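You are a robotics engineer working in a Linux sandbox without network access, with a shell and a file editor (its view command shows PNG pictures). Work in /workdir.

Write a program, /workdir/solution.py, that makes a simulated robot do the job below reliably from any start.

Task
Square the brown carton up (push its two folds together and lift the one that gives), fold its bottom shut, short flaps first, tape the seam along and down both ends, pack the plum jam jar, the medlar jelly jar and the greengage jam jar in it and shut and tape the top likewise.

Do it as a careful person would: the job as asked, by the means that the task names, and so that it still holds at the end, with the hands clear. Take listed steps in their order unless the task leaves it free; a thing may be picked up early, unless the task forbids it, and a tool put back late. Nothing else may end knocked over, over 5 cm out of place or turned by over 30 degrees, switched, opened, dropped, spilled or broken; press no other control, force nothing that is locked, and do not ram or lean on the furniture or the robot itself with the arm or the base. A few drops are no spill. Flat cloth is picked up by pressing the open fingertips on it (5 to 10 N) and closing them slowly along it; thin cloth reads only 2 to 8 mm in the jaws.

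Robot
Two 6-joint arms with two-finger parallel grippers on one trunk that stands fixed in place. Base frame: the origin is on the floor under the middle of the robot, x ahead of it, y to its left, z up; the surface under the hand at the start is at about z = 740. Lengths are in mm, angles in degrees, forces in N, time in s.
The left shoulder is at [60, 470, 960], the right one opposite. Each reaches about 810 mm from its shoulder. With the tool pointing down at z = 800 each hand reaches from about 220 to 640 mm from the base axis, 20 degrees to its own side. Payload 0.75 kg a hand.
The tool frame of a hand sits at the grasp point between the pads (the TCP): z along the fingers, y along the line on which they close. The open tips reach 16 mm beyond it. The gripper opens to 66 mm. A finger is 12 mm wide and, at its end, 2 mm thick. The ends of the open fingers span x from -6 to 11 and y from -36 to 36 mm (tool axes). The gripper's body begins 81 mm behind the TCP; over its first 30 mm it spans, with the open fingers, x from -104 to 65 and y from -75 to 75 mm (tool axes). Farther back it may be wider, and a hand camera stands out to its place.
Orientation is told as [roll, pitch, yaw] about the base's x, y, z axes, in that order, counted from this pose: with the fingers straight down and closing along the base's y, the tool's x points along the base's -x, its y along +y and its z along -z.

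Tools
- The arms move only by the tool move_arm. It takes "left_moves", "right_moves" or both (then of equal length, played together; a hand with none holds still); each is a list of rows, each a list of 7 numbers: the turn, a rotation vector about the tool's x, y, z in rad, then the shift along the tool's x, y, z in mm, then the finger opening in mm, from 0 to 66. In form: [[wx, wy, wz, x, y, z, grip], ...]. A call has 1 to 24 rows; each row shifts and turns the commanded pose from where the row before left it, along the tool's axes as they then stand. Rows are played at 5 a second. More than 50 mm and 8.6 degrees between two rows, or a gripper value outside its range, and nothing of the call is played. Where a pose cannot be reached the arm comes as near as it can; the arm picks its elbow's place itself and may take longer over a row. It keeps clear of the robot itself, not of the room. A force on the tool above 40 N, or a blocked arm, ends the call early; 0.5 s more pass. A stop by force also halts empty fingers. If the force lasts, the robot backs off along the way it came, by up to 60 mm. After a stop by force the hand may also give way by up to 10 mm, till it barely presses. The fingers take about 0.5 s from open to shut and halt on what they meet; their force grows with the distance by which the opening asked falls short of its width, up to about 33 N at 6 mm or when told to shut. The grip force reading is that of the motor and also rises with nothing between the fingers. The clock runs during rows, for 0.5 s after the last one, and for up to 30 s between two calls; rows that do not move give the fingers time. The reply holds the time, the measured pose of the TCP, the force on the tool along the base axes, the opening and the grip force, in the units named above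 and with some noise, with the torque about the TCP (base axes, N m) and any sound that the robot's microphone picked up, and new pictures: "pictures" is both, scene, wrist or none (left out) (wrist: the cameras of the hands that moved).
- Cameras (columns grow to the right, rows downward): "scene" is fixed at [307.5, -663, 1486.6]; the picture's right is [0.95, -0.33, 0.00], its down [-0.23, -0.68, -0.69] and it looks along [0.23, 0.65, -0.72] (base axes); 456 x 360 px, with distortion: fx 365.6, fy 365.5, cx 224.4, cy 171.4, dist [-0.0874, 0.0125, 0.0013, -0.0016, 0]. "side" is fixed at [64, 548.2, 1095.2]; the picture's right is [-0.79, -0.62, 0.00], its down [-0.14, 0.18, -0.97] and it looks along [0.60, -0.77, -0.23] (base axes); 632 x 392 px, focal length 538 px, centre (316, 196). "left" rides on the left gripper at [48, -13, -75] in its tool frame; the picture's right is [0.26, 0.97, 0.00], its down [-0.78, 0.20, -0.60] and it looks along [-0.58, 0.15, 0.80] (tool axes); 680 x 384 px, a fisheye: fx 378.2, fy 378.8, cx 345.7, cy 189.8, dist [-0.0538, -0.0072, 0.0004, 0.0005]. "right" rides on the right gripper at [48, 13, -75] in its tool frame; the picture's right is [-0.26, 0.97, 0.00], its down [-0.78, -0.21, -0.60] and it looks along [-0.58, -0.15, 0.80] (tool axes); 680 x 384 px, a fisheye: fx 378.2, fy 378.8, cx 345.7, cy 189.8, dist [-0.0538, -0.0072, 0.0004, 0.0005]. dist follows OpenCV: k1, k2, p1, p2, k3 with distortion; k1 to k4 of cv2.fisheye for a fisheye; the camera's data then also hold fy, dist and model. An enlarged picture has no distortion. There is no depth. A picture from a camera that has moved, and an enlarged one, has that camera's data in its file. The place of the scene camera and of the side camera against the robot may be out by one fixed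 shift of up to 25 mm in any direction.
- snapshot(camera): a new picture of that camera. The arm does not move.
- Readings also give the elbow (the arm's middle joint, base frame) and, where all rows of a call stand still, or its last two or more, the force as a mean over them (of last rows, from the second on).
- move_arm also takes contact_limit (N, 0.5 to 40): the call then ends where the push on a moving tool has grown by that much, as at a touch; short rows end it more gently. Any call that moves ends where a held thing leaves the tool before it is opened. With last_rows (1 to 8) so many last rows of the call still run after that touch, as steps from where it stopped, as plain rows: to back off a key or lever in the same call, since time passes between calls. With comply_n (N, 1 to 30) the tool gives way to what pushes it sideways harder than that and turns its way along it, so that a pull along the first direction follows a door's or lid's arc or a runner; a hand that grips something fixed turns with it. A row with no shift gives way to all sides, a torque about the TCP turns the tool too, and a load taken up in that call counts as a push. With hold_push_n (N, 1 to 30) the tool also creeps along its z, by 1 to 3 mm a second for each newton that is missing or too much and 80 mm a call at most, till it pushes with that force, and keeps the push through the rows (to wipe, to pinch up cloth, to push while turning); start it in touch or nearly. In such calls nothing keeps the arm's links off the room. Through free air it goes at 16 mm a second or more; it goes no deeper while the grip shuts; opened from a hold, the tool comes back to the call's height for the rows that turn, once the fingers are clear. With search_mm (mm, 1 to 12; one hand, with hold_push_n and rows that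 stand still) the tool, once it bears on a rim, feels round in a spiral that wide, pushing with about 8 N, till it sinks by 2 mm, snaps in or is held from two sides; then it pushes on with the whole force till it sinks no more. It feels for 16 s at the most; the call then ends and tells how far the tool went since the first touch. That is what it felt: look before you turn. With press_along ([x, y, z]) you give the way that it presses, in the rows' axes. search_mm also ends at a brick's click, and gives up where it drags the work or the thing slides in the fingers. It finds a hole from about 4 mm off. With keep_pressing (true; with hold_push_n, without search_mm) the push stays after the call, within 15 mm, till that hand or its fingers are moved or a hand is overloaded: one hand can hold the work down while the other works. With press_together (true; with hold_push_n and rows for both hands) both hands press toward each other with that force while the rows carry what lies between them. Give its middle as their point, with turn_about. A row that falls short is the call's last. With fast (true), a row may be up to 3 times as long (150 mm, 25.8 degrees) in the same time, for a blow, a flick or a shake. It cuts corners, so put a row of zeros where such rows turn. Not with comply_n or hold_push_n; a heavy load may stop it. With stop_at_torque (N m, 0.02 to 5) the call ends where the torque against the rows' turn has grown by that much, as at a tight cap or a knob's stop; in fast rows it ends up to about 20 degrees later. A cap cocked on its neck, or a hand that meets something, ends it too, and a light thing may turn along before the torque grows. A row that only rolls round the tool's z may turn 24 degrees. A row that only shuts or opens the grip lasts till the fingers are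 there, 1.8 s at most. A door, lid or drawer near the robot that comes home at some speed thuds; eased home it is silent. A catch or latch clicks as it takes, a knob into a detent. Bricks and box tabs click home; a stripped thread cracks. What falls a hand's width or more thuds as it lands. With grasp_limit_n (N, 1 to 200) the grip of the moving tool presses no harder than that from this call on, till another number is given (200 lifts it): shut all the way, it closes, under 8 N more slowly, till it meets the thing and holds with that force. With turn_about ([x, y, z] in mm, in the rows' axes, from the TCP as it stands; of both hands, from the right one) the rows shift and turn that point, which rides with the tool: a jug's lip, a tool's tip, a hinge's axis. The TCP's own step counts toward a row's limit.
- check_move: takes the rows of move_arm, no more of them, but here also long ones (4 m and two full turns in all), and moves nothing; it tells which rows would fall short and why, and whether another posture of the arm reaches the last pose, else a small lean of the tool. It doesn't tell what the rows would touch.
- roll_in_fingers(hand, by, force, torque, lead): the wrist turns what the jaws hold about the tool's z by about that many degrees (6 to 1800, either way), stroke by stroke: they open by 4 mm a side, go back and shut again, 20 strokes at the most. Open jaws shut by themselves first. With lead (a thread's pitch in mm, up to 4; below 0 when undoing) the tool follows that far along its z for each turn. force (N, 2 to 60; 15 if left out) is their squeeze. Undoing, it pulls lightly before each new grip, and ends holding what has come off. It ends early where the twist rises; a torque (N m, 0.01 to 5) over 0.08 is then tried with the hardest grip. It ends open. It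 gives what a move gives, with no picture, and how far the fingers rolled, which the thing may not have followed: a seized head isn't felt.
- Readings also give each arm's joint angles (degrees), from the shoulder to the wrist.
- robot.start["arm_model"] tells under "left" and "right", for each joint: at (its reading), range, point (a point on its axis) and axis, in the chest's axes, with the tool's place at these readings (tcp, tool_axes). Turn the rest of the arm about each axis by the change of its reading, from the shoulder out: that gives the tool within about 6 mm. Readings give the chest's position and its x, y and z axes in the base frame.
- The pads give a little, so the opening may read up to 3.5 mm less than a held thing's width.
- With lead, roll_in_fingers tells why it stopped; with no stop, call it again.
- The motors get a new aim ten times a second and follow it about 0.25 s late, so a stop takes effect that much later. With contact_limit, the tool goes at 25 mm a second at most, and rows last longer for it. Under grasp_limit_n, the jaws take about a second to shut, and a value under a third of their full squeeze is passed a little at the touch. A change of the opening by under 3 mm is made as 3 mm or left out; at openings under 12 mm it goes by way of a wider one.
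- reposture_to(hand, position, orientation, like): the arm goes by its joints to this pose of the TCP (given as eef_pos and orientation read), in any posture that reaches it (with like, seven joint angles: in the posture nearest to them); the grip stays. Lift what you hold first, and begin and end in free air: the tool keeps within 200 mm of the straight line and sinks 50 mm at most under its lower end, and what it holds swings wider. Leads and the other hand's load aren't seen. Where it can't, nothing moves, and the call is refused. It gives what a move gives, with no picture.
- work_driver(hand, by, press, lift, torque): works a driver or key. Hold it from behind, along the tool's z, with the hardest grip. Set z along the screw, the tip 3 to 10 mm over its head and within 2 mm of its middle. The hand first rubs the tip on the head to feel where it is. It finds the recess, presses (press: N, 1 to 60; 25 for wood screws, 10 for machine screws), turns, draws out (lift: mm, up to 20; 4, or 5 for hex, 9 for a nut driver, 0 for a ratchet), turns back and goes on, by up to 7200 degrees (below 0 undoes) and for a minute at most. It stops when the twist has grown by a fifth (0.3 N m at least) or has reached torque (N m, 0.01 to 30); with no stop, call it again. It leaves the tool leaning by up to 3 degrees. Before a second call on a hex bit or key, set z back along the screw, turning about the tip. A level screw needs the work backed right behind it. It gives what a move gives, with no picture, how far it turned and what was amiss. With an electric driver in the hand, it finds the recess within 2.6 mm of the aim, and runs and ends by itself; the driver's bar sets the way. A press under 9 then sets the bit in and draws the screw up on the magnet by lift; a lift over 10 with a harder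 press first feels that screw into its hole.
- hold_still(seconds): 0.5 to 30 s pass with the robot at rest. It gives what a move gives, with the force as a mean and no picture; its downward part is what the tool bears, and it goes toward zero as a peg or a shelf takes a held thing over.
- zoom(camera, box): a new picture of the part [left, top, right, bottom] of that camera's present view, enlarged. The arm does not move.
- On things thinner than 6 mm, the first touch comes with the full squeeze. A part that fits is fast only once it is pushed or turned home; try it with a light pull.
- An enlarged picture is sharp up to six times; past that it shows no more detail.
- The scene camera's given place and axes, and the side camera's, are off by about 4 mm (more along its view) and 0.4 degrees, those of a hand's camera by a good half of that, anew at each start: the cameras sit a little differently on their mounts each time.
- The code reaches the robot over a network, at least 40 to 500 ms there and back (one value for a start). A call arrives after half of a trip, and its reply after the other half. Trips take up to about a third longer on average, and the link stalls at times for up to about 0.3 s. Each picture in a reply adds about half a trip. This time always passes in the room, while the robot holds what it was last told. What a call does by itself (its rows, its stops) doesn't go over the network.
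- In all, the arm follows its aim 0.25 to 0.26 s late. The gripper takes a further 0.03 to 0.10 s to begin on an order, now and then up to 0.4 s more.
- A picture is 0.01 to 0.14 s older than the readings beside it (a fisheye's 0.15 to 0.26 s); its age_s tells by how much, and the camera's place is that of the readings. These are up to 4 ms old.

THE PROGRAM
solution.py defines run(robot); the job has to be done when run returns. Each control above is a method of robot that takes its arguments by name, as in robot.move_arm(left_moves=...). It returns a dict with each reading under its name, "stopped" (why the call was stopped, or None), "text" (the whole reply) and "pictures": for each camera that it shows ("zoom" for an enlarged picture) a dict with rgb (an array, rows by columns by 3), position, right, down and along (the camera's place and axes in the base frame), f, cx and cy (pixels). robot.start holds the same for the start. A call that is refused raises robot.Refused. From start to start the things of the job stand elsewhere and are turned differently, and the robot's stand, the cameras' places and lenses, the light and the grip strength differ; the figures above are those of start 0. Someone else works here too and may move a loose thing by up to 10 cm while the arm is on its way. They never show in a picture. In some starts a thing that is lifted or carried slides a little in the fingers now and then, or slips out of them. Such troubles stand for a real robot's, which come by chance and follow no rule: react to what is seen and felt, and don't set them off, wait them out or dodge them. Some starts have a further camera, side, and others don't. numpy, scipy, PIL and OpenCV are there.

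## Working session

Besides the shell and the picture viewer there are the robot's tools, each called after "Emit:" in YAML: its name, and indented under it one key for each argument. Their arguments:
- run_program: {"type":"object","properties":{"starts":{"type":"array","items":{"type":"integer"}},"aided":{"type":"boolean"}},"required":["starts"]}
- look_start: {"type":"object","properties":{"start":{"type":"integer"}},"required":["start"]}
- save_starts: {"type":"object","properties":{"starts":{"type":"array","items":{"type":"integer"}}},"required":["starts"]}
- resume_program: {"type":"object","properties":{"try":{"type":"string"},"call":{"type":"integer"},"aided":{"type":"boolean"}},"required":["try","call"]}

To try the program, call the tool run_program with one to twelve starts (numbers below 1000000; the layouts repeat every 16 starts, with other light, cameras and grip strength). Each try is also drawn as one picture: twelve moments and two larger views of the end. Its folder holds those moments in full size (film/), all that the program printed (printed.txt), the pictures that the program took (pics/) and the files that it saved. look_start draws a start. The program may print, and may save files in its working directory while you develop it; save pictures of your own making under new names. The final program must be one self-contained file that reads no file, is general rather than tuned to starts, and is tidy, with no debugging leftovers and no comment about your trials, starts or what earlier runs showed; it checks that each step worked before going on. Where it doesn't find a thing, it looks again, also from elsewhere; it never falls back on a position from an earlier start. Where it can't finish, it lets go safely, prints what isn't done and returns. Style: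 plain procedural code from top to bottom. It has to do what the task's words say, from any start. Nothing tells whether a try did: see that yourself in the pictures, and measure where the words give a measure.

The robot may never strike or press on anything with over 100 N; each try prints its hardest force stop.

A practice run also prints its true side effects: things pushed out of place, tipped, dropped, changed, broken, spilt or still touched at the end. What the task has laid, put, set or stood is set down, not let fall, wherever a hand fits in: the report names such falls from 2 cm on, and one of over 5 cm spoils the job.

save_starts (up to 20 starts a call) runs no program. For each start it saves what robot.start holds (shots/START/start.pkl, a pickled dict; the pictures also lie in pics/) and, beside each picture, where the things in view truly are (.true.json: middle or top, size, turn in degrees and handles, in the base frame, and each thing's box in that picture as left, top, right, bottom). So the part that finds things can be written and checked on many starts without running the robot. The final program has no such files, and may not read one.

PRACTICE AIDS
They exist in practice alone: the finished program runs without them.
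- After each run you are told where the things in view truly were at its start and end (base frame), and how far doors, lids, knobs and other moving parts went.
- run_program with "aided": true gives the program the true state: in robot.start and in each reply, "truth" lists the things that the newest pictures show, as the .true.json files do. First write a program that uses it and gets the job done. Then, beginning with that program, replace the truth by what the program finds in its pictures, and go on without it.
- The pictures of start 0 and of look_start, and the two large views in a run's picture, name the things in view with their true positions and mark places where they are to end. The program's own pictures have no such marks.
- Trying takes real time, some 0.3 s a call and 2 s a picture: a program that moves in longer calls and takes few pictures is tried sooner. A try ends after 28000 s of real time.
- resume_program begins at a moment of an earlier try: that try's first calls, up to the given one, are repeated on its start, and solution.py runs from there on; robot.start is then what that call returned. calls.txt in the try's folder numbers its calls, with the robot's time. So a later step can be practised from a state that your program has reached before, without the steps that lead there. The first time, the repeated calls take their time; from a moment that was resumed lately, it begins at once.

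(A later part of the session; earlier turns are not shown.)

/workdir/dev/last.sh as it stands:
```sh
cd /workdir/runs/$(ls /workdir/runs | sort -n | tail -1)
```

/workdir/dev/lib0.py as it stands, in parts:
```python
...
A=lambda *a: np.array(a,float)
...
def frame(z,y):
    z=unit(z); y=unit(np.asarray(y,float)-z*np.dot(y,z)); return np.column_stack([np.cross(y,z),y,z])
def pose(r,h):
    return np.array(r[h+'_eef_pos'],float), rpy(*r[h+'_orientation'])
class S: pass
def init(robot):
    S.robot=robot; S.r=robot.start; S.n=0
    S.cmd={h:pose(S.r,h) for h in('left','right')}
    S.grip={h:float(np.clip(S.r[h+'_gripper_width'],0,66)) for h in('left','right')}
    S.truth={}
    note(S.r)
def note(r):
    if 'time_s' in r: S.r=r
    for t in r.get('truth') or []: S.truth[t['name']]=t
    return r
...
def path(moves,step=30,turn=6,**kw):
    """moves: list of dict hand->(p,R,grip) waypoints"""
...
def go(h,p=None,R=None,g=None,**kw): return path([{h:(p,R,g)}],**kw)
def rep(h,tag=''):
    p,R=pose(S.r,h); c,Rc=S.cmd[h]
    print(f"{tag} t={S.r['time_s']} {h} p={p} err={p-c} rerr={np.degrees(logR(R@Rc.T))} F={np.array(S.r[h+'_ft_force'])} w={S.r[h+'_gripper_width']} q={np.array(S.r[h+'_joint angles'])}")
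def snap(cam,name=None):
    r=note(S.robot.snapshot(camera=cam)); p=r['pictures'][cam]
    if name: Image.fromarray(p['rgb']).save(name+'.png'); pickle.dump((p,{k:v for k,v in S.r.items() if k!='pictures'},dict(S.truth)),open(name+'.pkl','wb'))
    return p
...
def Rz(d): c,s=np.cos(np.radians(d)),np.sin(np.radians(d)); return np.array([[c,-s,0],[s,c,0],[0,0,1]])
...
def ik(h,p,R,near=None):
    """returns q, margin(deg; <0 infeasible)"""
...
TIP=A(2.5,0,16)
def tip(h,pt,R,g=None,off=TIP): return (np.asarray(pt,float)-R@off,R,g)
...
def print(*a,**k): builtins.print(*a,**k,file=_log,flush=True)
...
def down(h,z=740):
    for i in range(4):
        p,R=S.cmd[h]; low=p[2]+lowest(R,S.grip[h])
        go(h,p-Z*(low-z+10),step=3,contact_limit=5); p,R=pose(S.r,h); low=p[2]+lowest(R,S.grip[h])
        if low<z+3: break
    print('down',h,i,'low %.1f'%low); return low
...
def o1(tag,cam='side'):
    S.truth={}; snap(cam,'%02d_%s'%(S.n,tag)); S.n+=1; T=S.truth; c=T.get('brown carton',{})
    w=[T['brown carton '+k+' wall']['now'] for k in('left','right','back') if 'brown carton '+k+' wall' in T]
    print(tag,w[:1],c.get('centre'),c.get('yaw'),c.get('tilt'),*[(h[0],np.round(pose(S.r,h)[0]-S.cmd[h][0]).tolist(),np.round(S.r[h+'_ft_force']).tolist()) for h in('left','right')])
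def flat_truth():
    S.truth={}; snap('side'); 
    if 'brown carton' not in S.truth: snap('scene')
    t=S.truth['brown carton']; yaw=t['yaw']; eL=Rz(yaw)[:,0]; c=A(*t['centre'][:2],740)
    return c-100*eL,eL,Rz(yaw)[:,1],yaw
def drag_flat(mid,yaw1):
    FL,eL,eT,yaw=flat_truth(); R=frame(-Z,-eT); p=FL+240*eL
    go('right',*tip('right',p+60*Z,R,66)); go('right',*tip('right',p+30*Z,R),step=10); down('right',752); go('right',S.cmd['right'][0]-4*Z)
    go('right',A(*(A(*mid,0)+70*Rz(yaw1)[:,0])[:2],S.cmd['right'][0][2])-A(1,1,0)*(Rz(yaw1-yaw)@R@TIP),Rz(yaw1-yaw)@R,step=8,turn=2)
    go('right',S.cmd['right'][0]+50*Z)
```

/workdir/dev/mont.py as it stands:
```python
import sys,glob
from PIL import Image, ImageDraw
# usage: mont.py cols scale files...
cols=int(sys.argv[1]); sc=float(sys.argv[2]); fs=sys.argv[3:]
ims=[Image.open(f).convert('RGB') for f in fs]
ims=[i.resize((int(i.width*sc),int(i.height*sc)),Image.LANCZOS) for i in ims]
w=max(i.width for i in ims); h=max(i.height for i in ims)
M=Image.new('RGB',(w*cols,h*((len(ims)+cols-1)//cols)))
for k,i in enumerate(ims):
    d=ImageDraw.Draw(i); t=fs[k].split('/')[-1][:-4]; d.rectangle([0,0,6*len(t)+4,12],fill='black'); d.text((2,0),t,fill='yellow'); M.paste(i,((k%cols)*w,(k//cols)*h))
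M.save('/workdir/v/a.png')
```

```bash
cd /workdir; . dev/last.sh; pwd; cat log.txt | sed 's/\.0//g; s/[][(),'"'"']//g' | cut -c1-100
```

```text
/workdir/runs/011_start4
down right 0 low 750.9
===== c 50 45
STOPPED stopped in row 6 left hand: the force on the tool passed its limit at 48 N the readings are 
down left 3 low 805.5
down right 0 low 736.5
touch 2 377 86 742 -94 0 l 1 4 3 -3 3 5 r -3 -3 -9 0 -0 -3
p 2 377 86 742 -94 0 l 1 3 3 -4 3 3 r -3 -3 -6 -1 -1 -2
p 2 377 86 742 -94 0 l 1 3 3 -5 3 4 r -3 -3 -4 -1 -1 -1
p 2 377 86 742 -94 0 l -2 1 3 -2 1 1 r -1 -2 -1 -1 -2 0
p 2 377 86 742 -94 0 l -1 2 3 -4 2 1 r 1 -2 1 -2 -3 2
p 2 377 86 742 -94 0 l -0 3 3 -3 2 2 r 0 -2 1 -2 -2 3
===== c 50 35
down left 0 low 737.8
down right 0 low 739.5
touch 2.5 375 101 743 -91 0 l 8 14 3 -5 10 9 r 13 -29 -18 1 -12 -4
p 4.4 376 103 742 -92 0 l 10 18 2 -4 16 9 r 19 -35 -15 -2 -19 0
down right 0 low 751.3
===== c 50 55
down left 0 low 737
down right 0 low 736.3
touch 2 367 81 746 -95 1 l 12 16 2 -2 13 12 r 7 -21 -11 -1 -15 -6
p 2 367 81 746 -95 1 l 12 18 2 -2 15 13 r 6 -29 -14 -4 -22 -4
p 2 372 86 745 -95 1 l 17 25 1 -0 20 9 r 9 -34 -14 -5 -26 -2
p 2 375 88 745 -96 1 l 20 29 1 -2 25 13 r 10 -39 -16 -8 -33 1
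p 2 378 93 744 -96 1 l 25 36 1 -3 28 13 r 11 -43 -17 -8 -36 2
STOPPED stopped in row 3 right hand: the force on the tool passed its limit at 41 N the readings are
p 2 381 95 745 -96 2 l 0 0 0 -1 2 5 r 0 0 0 1 -2 -0
down right 0 low 751.6
===== o 22 45
down left 0 low 740.8
down right 0 low 736.7
touch 5.1 364 82 742 -93 0 l 11 16 3 -3 12 10 r 13 -25 -15 -0 -14 -4
p 5.2 363 82 742 -93 0 l 12 19 3 -4 16 12 r 17 -34 -16 -1 -20 -2
===== o 22 35
down left 0 low 740.6
down right 0 low 738.6
touch 2.5 367 96 742 -93 1 l 6 10 3 -4 11 11 r 15 -31 -17 1 -14 -5
p 3.8 369 98 742 -93 1 l 8 14 3 -6 14 14 r 20 -36 -15 -3 -22 -0
p 5.8 371 101 742 -93 0 l 10 19 3 -6 19 17 r 26 -42 -12 -5 -29 4
down right 0 low 751.9
===== o 28 52
down left 3 low 745.1
down right 0 low 737.8
touch 2 356 82 743 -92 1 l 11 14 3 -2 12 10 r 10 -24 -7 1 -15 -4
p 2 358 83 743 -92 1 l 12 17 3 -5 17 12 r 11 -31 -8 -2 -20 -3
p 2 362 86 742 -92 0 l 16 22 3 -2 17 11 r 14 -32 -7 -4 -20 0
p 2 351 62 742 -88 0 l -1 2 3 -5 3 3 r -7 -3 -1 -0 -0 -3
p 2 351 61 742 -88 0 l 0 4 3 -5 4 5 r -5 -3 2 -1 -1 -0
p 2 351 60 742 -89 0 l 1 4 3 -2 3 2 r -4 -4 4 -2 -2 -1
```

```bash
cd /workdir
cat > dev/e2.py <<'E'
def run(robot):
    init(robot)
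    drag_flat((340,-70),-90)
    FL,eL,eT,yaw=flat_truth(); CR=FL+200*eL
    def Rt(s,t): return frame(s*eL*np.sin(np.radians(t))-Z*np.cos(np.radians(t)),s*eT)
    RL=Rt(1,51); RR=Rt(-1,41)
    RL=RL@Rz(90) if ik('left',FL+20*Z,RL@Rz(90))[1]>ik('left',FL+20*Z,RL@Rz(-90))[1] else RL@Rz(-90)
    pl=FL-14*eL; pr=CR+168*eL
    path([{'left':tip('left',pl+120*Z,RL,0),'right':tip('right',pr+80*Z,RR,50)}])
    path([{'left':tip('left',pl+25*Z,RL),'right':tip('right',pr+25*Z,RR)}],step=10)
    down('left'); down('right'); go('left',S.cmd['left'][0]-3*Z); rep('left'); rep('right')
    go('right',S.cmd['right'][0]-55*eL-1*Z,step=4)
    path([{'right':(S.cmd['right'][0]-20*eL+20*Z,),'left':(S.cmd['left'][0]+6*eL,)}],step=4); o1('touch')
    go('right',S.cmd['right'][0]+30*Z,step=3); o1('lift')
    pl=pose(S.r,'left'); FL=pl[0]+pl[1]@TIP; FL[2]=740; CR=FL+200*eL; print(FL)
    prev=15
    for a in (25,40,60,80,90,100):
        mv=[]
        for b in np.arange(prev+5,a+1,5):
            f=CR+140*(eL*np.cos(np.radians(b))+Z*np.sin(np.radians(b)))-(8+25*max(0,1-b/50))*eL+14*Z-14*Z*min(1,b/80)
            mv.append({'right':tip('right',f,RR)})
        path(mv,step=6); prev=a; o1('a%d'%a)
    go('right',S.cmd['right'][0]+40*eL,step=5); o1('rel')
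    go('right',S.cmd['right'][0]+50*eL-15*Z,step=5); o1('rel')
    note(robot.hold_still(seconds=10)); o1('rel10')
E
cat dev/lib0.py dev/e2.py > solution.py
```

```text
(no output)
```

Emit:
run_program:
  starts: [4]
  aided: true

```text
start 4: the program ran to its end; ended at 69 s after 36 calls; force stops 1, the hardest at 42 N; side effects: jam carton right is still touched; jam carton left is still touched; picture: runs/012_start4/film.png
truly, at the start (base frame, mm): brown carton middle [395.0, 4.0, 742.0], turned -79.0 degrees; plum jam jar middle [576.0, 185.0, 772.0], turned -12.0 degrees; brown carton inside top [353.0, -4.0, 813.0], turned -79.0 degrees; medlar jelly jar middle [343.0, 278.0, 772.0], turned -140.0 degrees; greengage jam jar middle [433.0, 246.0, 772.0], turned 154.0 degrees; brown carton left bottom flap middle [310.0, 18.0, 748.0], turned to 0.0 degrees (shut 90.0, open 0.0); brown carton front bottom flap middle [312.0, -12.0, 742.0], turned to 0.0 degrees (shut 90.0, open 0.0); brown carton left wall middle [389.0, 33.0, 748.0], turned to 2.0 degrees (shut 90.0, open 0.0); brown carton back bottom flap middle [339.0, -149.0, 751.0], turned to 0.0 degrees (shut 90.0, open 0.0); brown carton back wall middle [421.0, -134.0, 751.0], turned to 178.0 degrees (shut 90.0, open 0.0); brown carton left top flap middle [467.0, 49.0, 748.0], turned to 0.0 degrees (shut 90.0, open 0.0); brown carton front top flap middle [477.0, 20.0, 742.0], turned to 0.0 degrees (shut 90.0, open 0.0); brown carton right bottom flap middle [348.0, -178.0, 744.0], turned to -0.0 degrees (shut 90.0, open 0.0); brown carton right wall middle [427.0, -163.0, 744.0], turned to 2.0 degrees (shut 90.0, open 0.0); brown carton back top flap middle [503.0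, -118.0, 751.0], turned to 0.0 degrees (shut 90.0, open 0.0); brown carton right top flap middle [505.0, -148.0, 744.0], turned to -0.0 degrees (shut 90.0, open 0.0)
truly, at the end (base frame, mm): brown carton middle [399.0, -10.0, 743.0], turned -100.0 degrees; plum jam jar middle [587.0, 198.0, 772.0], turned -12.0 degrees; medlar jelly jar middle [343.0, 278.0, 772.0], turned -140.0 degrees; greengage jam jar middle [432.0, 247.0, 772.0], turned 155.0 degrees; brown carton right wall middle [378.0, -130.0, 810.0], turned to 74.4 degrees (shut 90.0, open 0.0); brown carton left wall middle [413.0, 70.0, 814.0], turned to 74.4 degrees (shut 90.0, open 0.0); brown carton right bottom flap middle [299.0, -116.0, 810.0], turned to 0.0 degrees (shut 90.0, open 0.0); brown carton left top flap middle [492.0, 56.0, 814.0], turned to 0.0 degrees (shut 90.0, open 0.0); brown carton left bottom flap middle [334.0, 84.0, 814.0], turned to 0.0 degrees (shut 90.0, open 0.0); brown carton back wall middle [392.0, -49.0, 881.0], turned to 105.6 degrees (shut 90.0, open 0.0); brown carton right top flap middle [456.0, -144.0, 810.0], turned to 0.0 degrees (shut 90.0, open 0.0); brown carton back bottom flap middle [309.0, -34.0, 881.0], turned to 0.0 degrees (shut 90.0, open 0.0); brown carton front top flap middle [481.0, -25.0, 743.0], turned to 0.0 degrees (shut 90.0, open 0.0); brown carton front bottom flap middle [316.0, 4.0, 743.0], turned to 0.0 degrees (shut 90.0, open 0.0); brown carton back top flap middle [474.0, -64.0, 881.0], turned to 0.0 degrees (shut 90.0, open 0.0); red tape gun middle [439.0, -441.0, 769.0], turned 10.0 degrees
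truly, parts that move: brown carton left bottom flap turns from 90 (shut) to 0 (open) degrees: 0 at the start, 0 to 0 on the way, 0 at the end; brown carton front bottom flap turns from 90 (shut) to 0 (open) degrees: 0 at the start, 0 to 0 on the way, 0 at the end; brown carton left wall turns from 90 (shut) to 0 (open) degrees: 2 at the start, 2 to 115 on the way, 74.4 at the end; brown carton back bottom flap turns from 90 (shut) to 0 (open) degrees: 0 at the start, 0 to 0 on the way, 0 at the end; brown carton back wall turns from 90 (shut) to 0 (open) degrees: 178 at the start, 65 to 178 on the way, 105.6 at the end; brown carton left top flap turns from 90 (shut) to 0 (open) degrees: 0 at the start, 0 to 0 on the way, 0 at the end; brown carton front top flap turns from 90 (shut) to 0 (open) degrees: 0 at the start, 0 to 0 on the way, 0 at the end; brown carton right bottom flap turns from 90 (shut) to 0 (open) degrees: -0 at the start, -0 to -0 on the way, 0 at the end
```

```bash
cd /workdir; . dev/last.sh; pwd; cat log.txt | sed 's/\.0//g; s/[][(),'"'"']//g' | cut -c1-170; python3 ../../dev/mont.py 3 0.7 01_*.png 03_*.png 05_*.png 07_*.png 08_*.png 10_*.png
```

```text
/workdir/runs/012_start4
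down right 0 low 750.9
down left 0 low 739.5
down right 0 low 736.4
 t=26.6 left p=429.3 104.8 751.2 err= 0.3 -0.1  2.9 rerr= 0.  -0.2 -0.2 F=1.  0.7 1.8 w=0 q= 27.9  50.2   0.   89.4  69.5  53.6 -39.4
 t=26.6 right p= 323.3 -281.6  755.7 err=0. 0. 0. rerr=0.  0.  0.1 F=-0.4 -0.5 -0.7 w=50.2 q=  14.8   26.8    0.   143.9  109.5   37.6 -166.8
STOPPED stopped in row 12 right hand: the force on the tool passed its limit at 42 N the readings are from after th
touch 2 401 1 744 -104 1 l 3 6 0 -1 6 3 r -4 -16 -10 -3 -7 -4
lift 2 403 2 754 -104 7 l 4 6 0 -1 6 2 r 0 -12 -6 2 -5 -4
433.9 101.6 740. 
a25 24.7 412 10 742 -104 0 l 12 16 -0 -1 11 4 r 6 -29 -10 -4 -14 1
a40 39.5 412 10 742 -104 0 l 12 16 -0 0 10 3 r 5 -20 -7 -2 -11 3
a60 59.7 410 10 743 -102 0 l 13 16 -0 0 9 2 r 4 -15 -1 -2 -8 5
a80 84.1 409 8 744 -102 1 l 11 13 -0 2 6 0 r 2 -8 6 -3 -6 9
a90 100.3 401 -5 745 -101 2 l 1 2 -0 -0 2 -0 r -2 -8 3 -3 -4 4
a100 115 404 -16 748 -102 4 l 10 11 0 1 6 1 r 1 -12 -0 -5 -9 5
rel 97.9 399 -9 744 -100 1 l -2 -2 0 -1 1 0 r -3 -5 -8 4 3 -2
rel 74.5 399 -10 743 -100 1 l -3 -3 0 -1 1 1 r -3 -5 -6 4 3 -3
rel10 74.4 399 -10 743 -100 1 l -3 -3 -0 0 1 -0 r -4 -6 -6 2 2 -2
```

View /workdir/v/a.png

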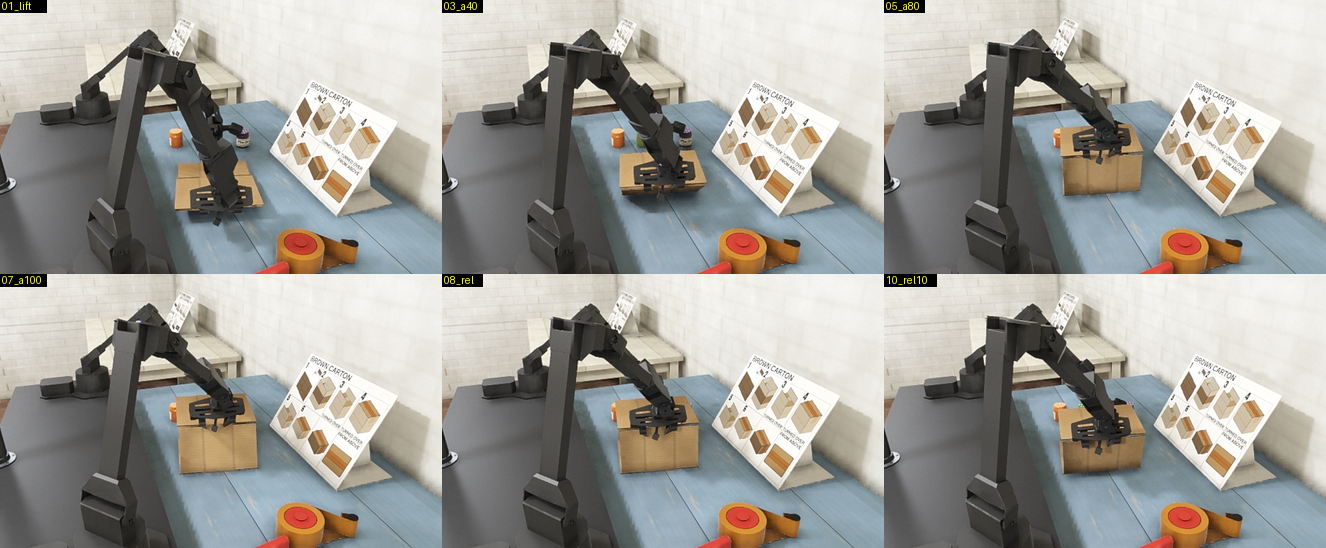

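```bash
cd /workdir
cat >> dev/lib0.py <<'E'
from scipy.optimize import least_squares
def walls(al):
    """name -> (inner face centre, along, outward, half length, hinge height) in carton frame"""
    d=A(np.cos(np.radians(al)),0,np.sin(np.radians(al))); n=A(d[2],0,-d[0]); X=A(1,0,0)
    return {'front':(-70*d,X,-Z,100,48),'back':(70*d,X,Z,100,48),'left':(-100*X,d,-n,70,44.5),'right':(100*X,d,n,70,44.5)}
def parts(al,fl):
    out={}; Y=A(0,1,0)
    for k,(c,a,n,hl,hh) in walls(al).items():
        m=c+1.75*n; out['brown carton' if k=='front' else 'brown carton %s wall'%k]=(m,a*hl,Y*hh,n,None)
        for e,s in(('top',1),('bottom',-1)):
            t=np.radians(fl.get((k,e),0)); d=s*Y*np.cos(t)-n*np.sin(t); pv=m+s*hh*Y
            out['brown carton %s %s flap'%(k,e)]=(pv+35.3*d,a*(hl-5),d*35.3,n*np.cos(t)+s*Y*np.sin(t),pv)
    return out
def fit_truth(T):
    al=getattr(S,'al',2); fl=getattr(S,'fl',{})
    for n,t in T.items():
        w=n.split()
        if n.endswith('wall'): al=180-t['now'] if 'back' in n else t['now']
        if n.endswith('flap'): fl[(w[2],w[3])]=t['now']
    P=parts(al,fl); a=[];b=[]
    for n,t in T.items():
        if n in P:
            a.append(P[n][0]); b.append(t['centre'])
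            if P[n][4] is not None: a.append(P[n][4]); b.append(t['pivot'])
    if 'brown carton inside' in T:
        d=walls(al)['front'][0]; a.append(d+A(0,-42,70)); b.append(T['brown carton inside']['top'])
    a=np.array(a); b=np.array(b); R=Rot.align_vectors(b-b.mean(0),a-a.mean(0))[0].as_matrix()
    S.al=al; S.fl=fl; S.C=b.mean(0)-R@a.mean(0); S.R=R
    return S.C,R,al
def state(tag,cams=('side',),hs=True):
    S.truth={}
    for c in cams: snap(c,'%02d_%s'%(S.n,tag)); S.n+=1
    C,R,al=fit_truth(S.truth)
    fs=' '.join('%s%s=%d'%(k[0][0],k[1][0],v) for k,v in S.fl.items() if abs(v)>1.5)
    print(tag,'al',al,'C',np.round(C),'eL',np.round(R[:,0]*100),'eT',np.round(R[:,1]*100),fs,*([(h[0],np.round(pose(S.r,h)[0]-S.cmd[h][0]).tolist(),np.round(S.r[h+'_ft_force']).tolist()) for h in('left','right')] if hs else []))
    return C,R,al
def tippos(h):
    p,R=pose(S.r,h); return p+R@TIP
def both(L,R,**kw): return path([{'left':L,'right':R}],**kw)
E
cat > dev/show.sh <<'E'
. /workdir/dev/last.sh; pwd; cat log.txt | sed 's/\.0\b//g; s/[][(),'"'"']//g; s/\. / /g; s/  */ /g' | cut -c1-${1:-170}
E
cat > dev/e3.py <<'E'
def run(robot):
    init(robot)
    both((S.cmd['left'][0]+A(5,35,15),),(S.cmd['right'][0]+A(0,-50,0),),step=10)
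    C,R,al=state('free',('side','scene')); eL,eT,eB=R.T
    def Rt(s,t): return frame(s*eL*np.sin(np.radians(t))-Z*np.cos(np.radians(t)),s*eT)
    RL=Rt(1,55); RR=Rt(-1,65)
    W=walls(al); d=R@W['left'][1]; FR=C+R@(W['right'][0]-70*W['right'][1])
    def pts(a,gap):
        tilt=max(0,a-90); dd=eL*np.cos(np.radians(min(a,90)))+Z*np.sin(np.radians(min(a,90))); n=np.cross(eT,dd)
        FL=FR+200*(-eL*np.cos(np.radians(tilt))+Z*np.sin(np.radians(tilt)))
        return FL+dd*30-n*(3.5+gap), FR+dd*118+n*(3.5+gap)
    l,r=pts(al,30); both(tip('left',l+40*Z,RL,60),tip('right',r,RR,60),step=15); both(tip('left',l,RL),tip('right',r,RR)); rep('left'); rep('right')
    l,r=pts(al,0); both(tip('left',l,RL),tip('right',r,RR),step=5); state('c')
    for a in (90,110,125,138):
        l,r=pts(a,-6); both(tip('left',l+10*Z,RL),tip('right',r+5*Z,RR),step=6); state('a%d'%a)
    for a in (125,110,90):
        l,r=pts(a,-4); both(tip('left',l,RL),tip('right',r,RR),step=6)
    state('back')
    l,r=pts(90,40); both(tip('left',l,RL),tip('right',r,RR),step=6); state('rel')
E
cat dev/lib0.py dev/e3.py > solution.py; tail -3 runs/012_start4/calls.txt
```

```text
34 57.4 s snapshot
35 68.4 s hold_still
36 68.6 s snapshot
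```

Emit:
resume_program:
  try: "012_start4"
  call: 36
  aided: true

```text
start 4: the program ran to its end; ended at 104 s after 21 calls; force stops 1, the hardest at 42 N; side effects: jam carton left is still touched; jam greengage is still touched; picture: runs/013_start4/film.png
truly, at the start (base frame, mm): brown carton middle [395.0, 4.0, 742.0], turned -79.0 degrees; plum jam jar middle [576.0, 185.0, 772.0], turned -12.0 degrees; brown carton inside top [353.0, -4.0, 813.0], turned -79.0 degrees; medlar jelly jar middle [343.0, 278.0, 772.0], turned -140.0 degrees; greengage jam jar middle [433.0, 246.0, 772.0], turned 154.0 degrees; brown carton left bottom flap middle [310.0, 18.0, 748.0], turned to 0.0 degrees (shut 90.0, open 0.0); brown carton front bottom flap middle [312.0, -12.0, 742.0], turned to 0.0 degrees (shut 90.0, open 0.0); brown carton left wall middle [389.0, 33.0, 748.0], turned to 2.0 degrees (shut 90.0, open 0.0); brown carton back bottom flap middle [339.0, -149.0, 751.0], turned to 0.0 degrees (shut 90.0, open 0.0); brown carton back wall middle [421.0, -134.0, 751.0], turned to 178.0 degrees (shut 90.0, open 0.0); brown carton left top flap middle [467.0, 49.0, 748.0], turned to 0.0 degrees (shut 90.0, open 0.0); brown carton front top flap middle [477.0, 20.0, 742.0], turned to 0.0 degrees (shut 90.0, open 0.0); brown carton right bottom flap middle [348.0, -178.0, 744.0], turned to -0.0 degrees (shut 90.0, open 0.0); brown carton right wall middle [427.0, -163.0, 744.0], turned to 2.0 degrees (shut 90.0, open 0.0); brown carton back top flap middle [503.0, -118.0, 751.0], turned to 0.0 degrees (shut 90.0, open 0.0); brown carton right top flap middle [505.0, -148.0, 744.0], turned to -0.0 degrees (shut 90.0, open 0.0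)
truly, at the end (base frame, mm): brown carton middle [421.0, 103.0, 742.0], turned -94.0 degrees; plum jam jar middle [587.0, 198.0, 772.0], turned -12.0 degrees; brown carton inside top [379.0, 106.0, 813.0], turned -94.0 degrees; medlar jelly jar middle [343.0, 278.0, 772.0], turned -140.0 degrees; greengage jam jar middle [427.0, 264.0, 772.0], turned 170.0 degrees; brown carton left wall middle [424.0, 134.0, 760.0], turned to 11.6 degrees (shut 90.0, open 0.0); brown carton left bottom flap middle [344.0, 140.0, 760.0], turned to 0.0 degrees (shut 90.0, open 0.0); brown carton left top flap middle [503.0, 128.0, 760.0], turned to 0.0 degrees (shut 90.0, open 0.0); brown carton front bottom flap middle [338.0, 109.0, 742.0], turned to 0.0 degrees (shut 90.0, open 0.0); brown carton front top flap middle [505.0, 96.0, 742.0], turned to 0.0 degrees (shut 90.0, open 0.0); brown carton right wall middle [409.0, -66.0, 756.0], turned to 11.6 degrees (shut 90.0, open 0.0); brown carton right bottom flap middle [329.0, -60.0, 756.0], turned to 0.0 degrees (shut 90.0, open 0.0); brown carton back wall middle [411.0, -34.0, 774.0], turned to 168.4 degrees (shut 90.0, open 0.0); brown carton back bottom flap middle [327.0, -28.0, 774.0], turned to 0.0 degrees (shut 90.0, open 0.0); brown carton right top flap middle [488.0, -72.0, 756.0], turned to -0.0 degrees (shut 90.0, open 0.0); brown carton back top flap middle [495.0, -40.0, 774.0], turned to 0.0 degrees (shut 90.0, open 0.0)
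truly, parts that move: brown carton left bottom flap turns from 90 (shut) to 0 (open) degrees: 0 at the start, 0 to 0 on the way, 0 at the end; brown carton front bottom flap turns from 90 (shut) to 0 (open) degrees: 0 at the start, 0 to 0 on the way, 0 at the end; brown carton left wall turns from 90 (shut) to 0 (open) degrees: 2 at the start, 2 to 115 on the way, 11.6 at the end; brown carton back bottom flap turns from 90 (shut) to 0 (open) degrees: 0 at the start, 0 to 0 on the way, 0 at the end; brown carton back wall turns from 90 (shut) to 0 (open) degrees: 178 at the start, 65 to 178 on the way, 168.4 at the end; brown carton left top flap turns from 90 (shut) to 0 (open) degrees: 0 at the start, 0 to 0 on the way, 0 at the end; brown carton front top flap turns from 90 (shut) to 0 (open) degrees: 0 at the start, 0 to 0 on the way, 0 at the end; brown carton right bottom flap turns from 90 (shut) to 0 (open) degrees: -0 at the start, -0 to -0 on the way, 0 at the end
```

```bash
sh /workdir/dev/show.sh
```

```text
/workdir/runs/013_start4
free al 59.400000000000006 C 392 -45 804 eL -17 -99 0 eT 99 -17 0 l -2 -4 -8 6 -3 -4 r 2 2 1 4 3 -2
 t=76.4 left p=416.8 111.9 800.5 err=-2.1 -1.6 2.7 rerr=-0.4 0.1 -0.5 F=-3 1 1.9 w=60.2 q= 27 41.2 0 99.5 77.6 53.6 -131.4
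 t=76.4 right p= 365.2 -207.5 843.4 err=0.4 2.1 6.1 rerr= 0.4 -0.3 0.3 F=-2.4 -0.7 2.6 w=60 q= 16.9 24.9 0 134.1 105.6 57.7 -158.1
c al 58.900000000000006 C 391 -44 814 eL -20 -98 8 eT 98 -20 0 l 3 2 4 -4 4 4 r -2 -2 -3 -1 -1 -4
a90 al 50.900000000000006 C 396 -14 865 eL -18 -83 52 eT 98 -21 -0 l -0 0 -9 5 -2 -4 r -1 -3 -2 -1 -0 -3
a110 al 50.19999999999999 C 402 -15 863 eL -14 -85 51 eT 99 -16 0 l -1 3 -13 -0 -0 -2 r -0 -3 -1 -0 -1 -3
a125 al 46.8 C 410 9 832 eL -11 -96 27 eT 99 -12 0 l -2 1 -12 0 0 -3 r -0 -3 -0 0 -1 -2
a138 al 55 C 416 52 801 eL -8 -100 -0 eT 100 -8 0 l -3 1 -14 1 1 -3 r -1 -2 0 1 -1 -2
back al 12.9 C 414 25 759 eL -8 -100 -0 eT 100 -8 0 l -3 -3 5 -4 3 3 r 0 1 6 1 1 -0
rel al 11.599999999999994 C 416 34 758 eL -7 -100 -0 eT 100 -7 0 l -2 -4 -5 5 -3 -2 r 1 2 1 3 0 -4
```

```bash
cd /workdir; ls; ls dev; wc -l dev/*
```

```text
dev
pics
runs
shots
solution.py
start0
v
e1.py
e2.py
e3.py
last.sh
lib0.py
mont.py
ortho.py
show.sh
   18 dev/e1.py
   25 dev/e2.py
   19 dev/e3.py
    1 dev/last.sh
  213 dev/lib0.py
   11 dev/mont.py
   14 dev/ortho.py
    1 dev/show.sh
  302 total
```

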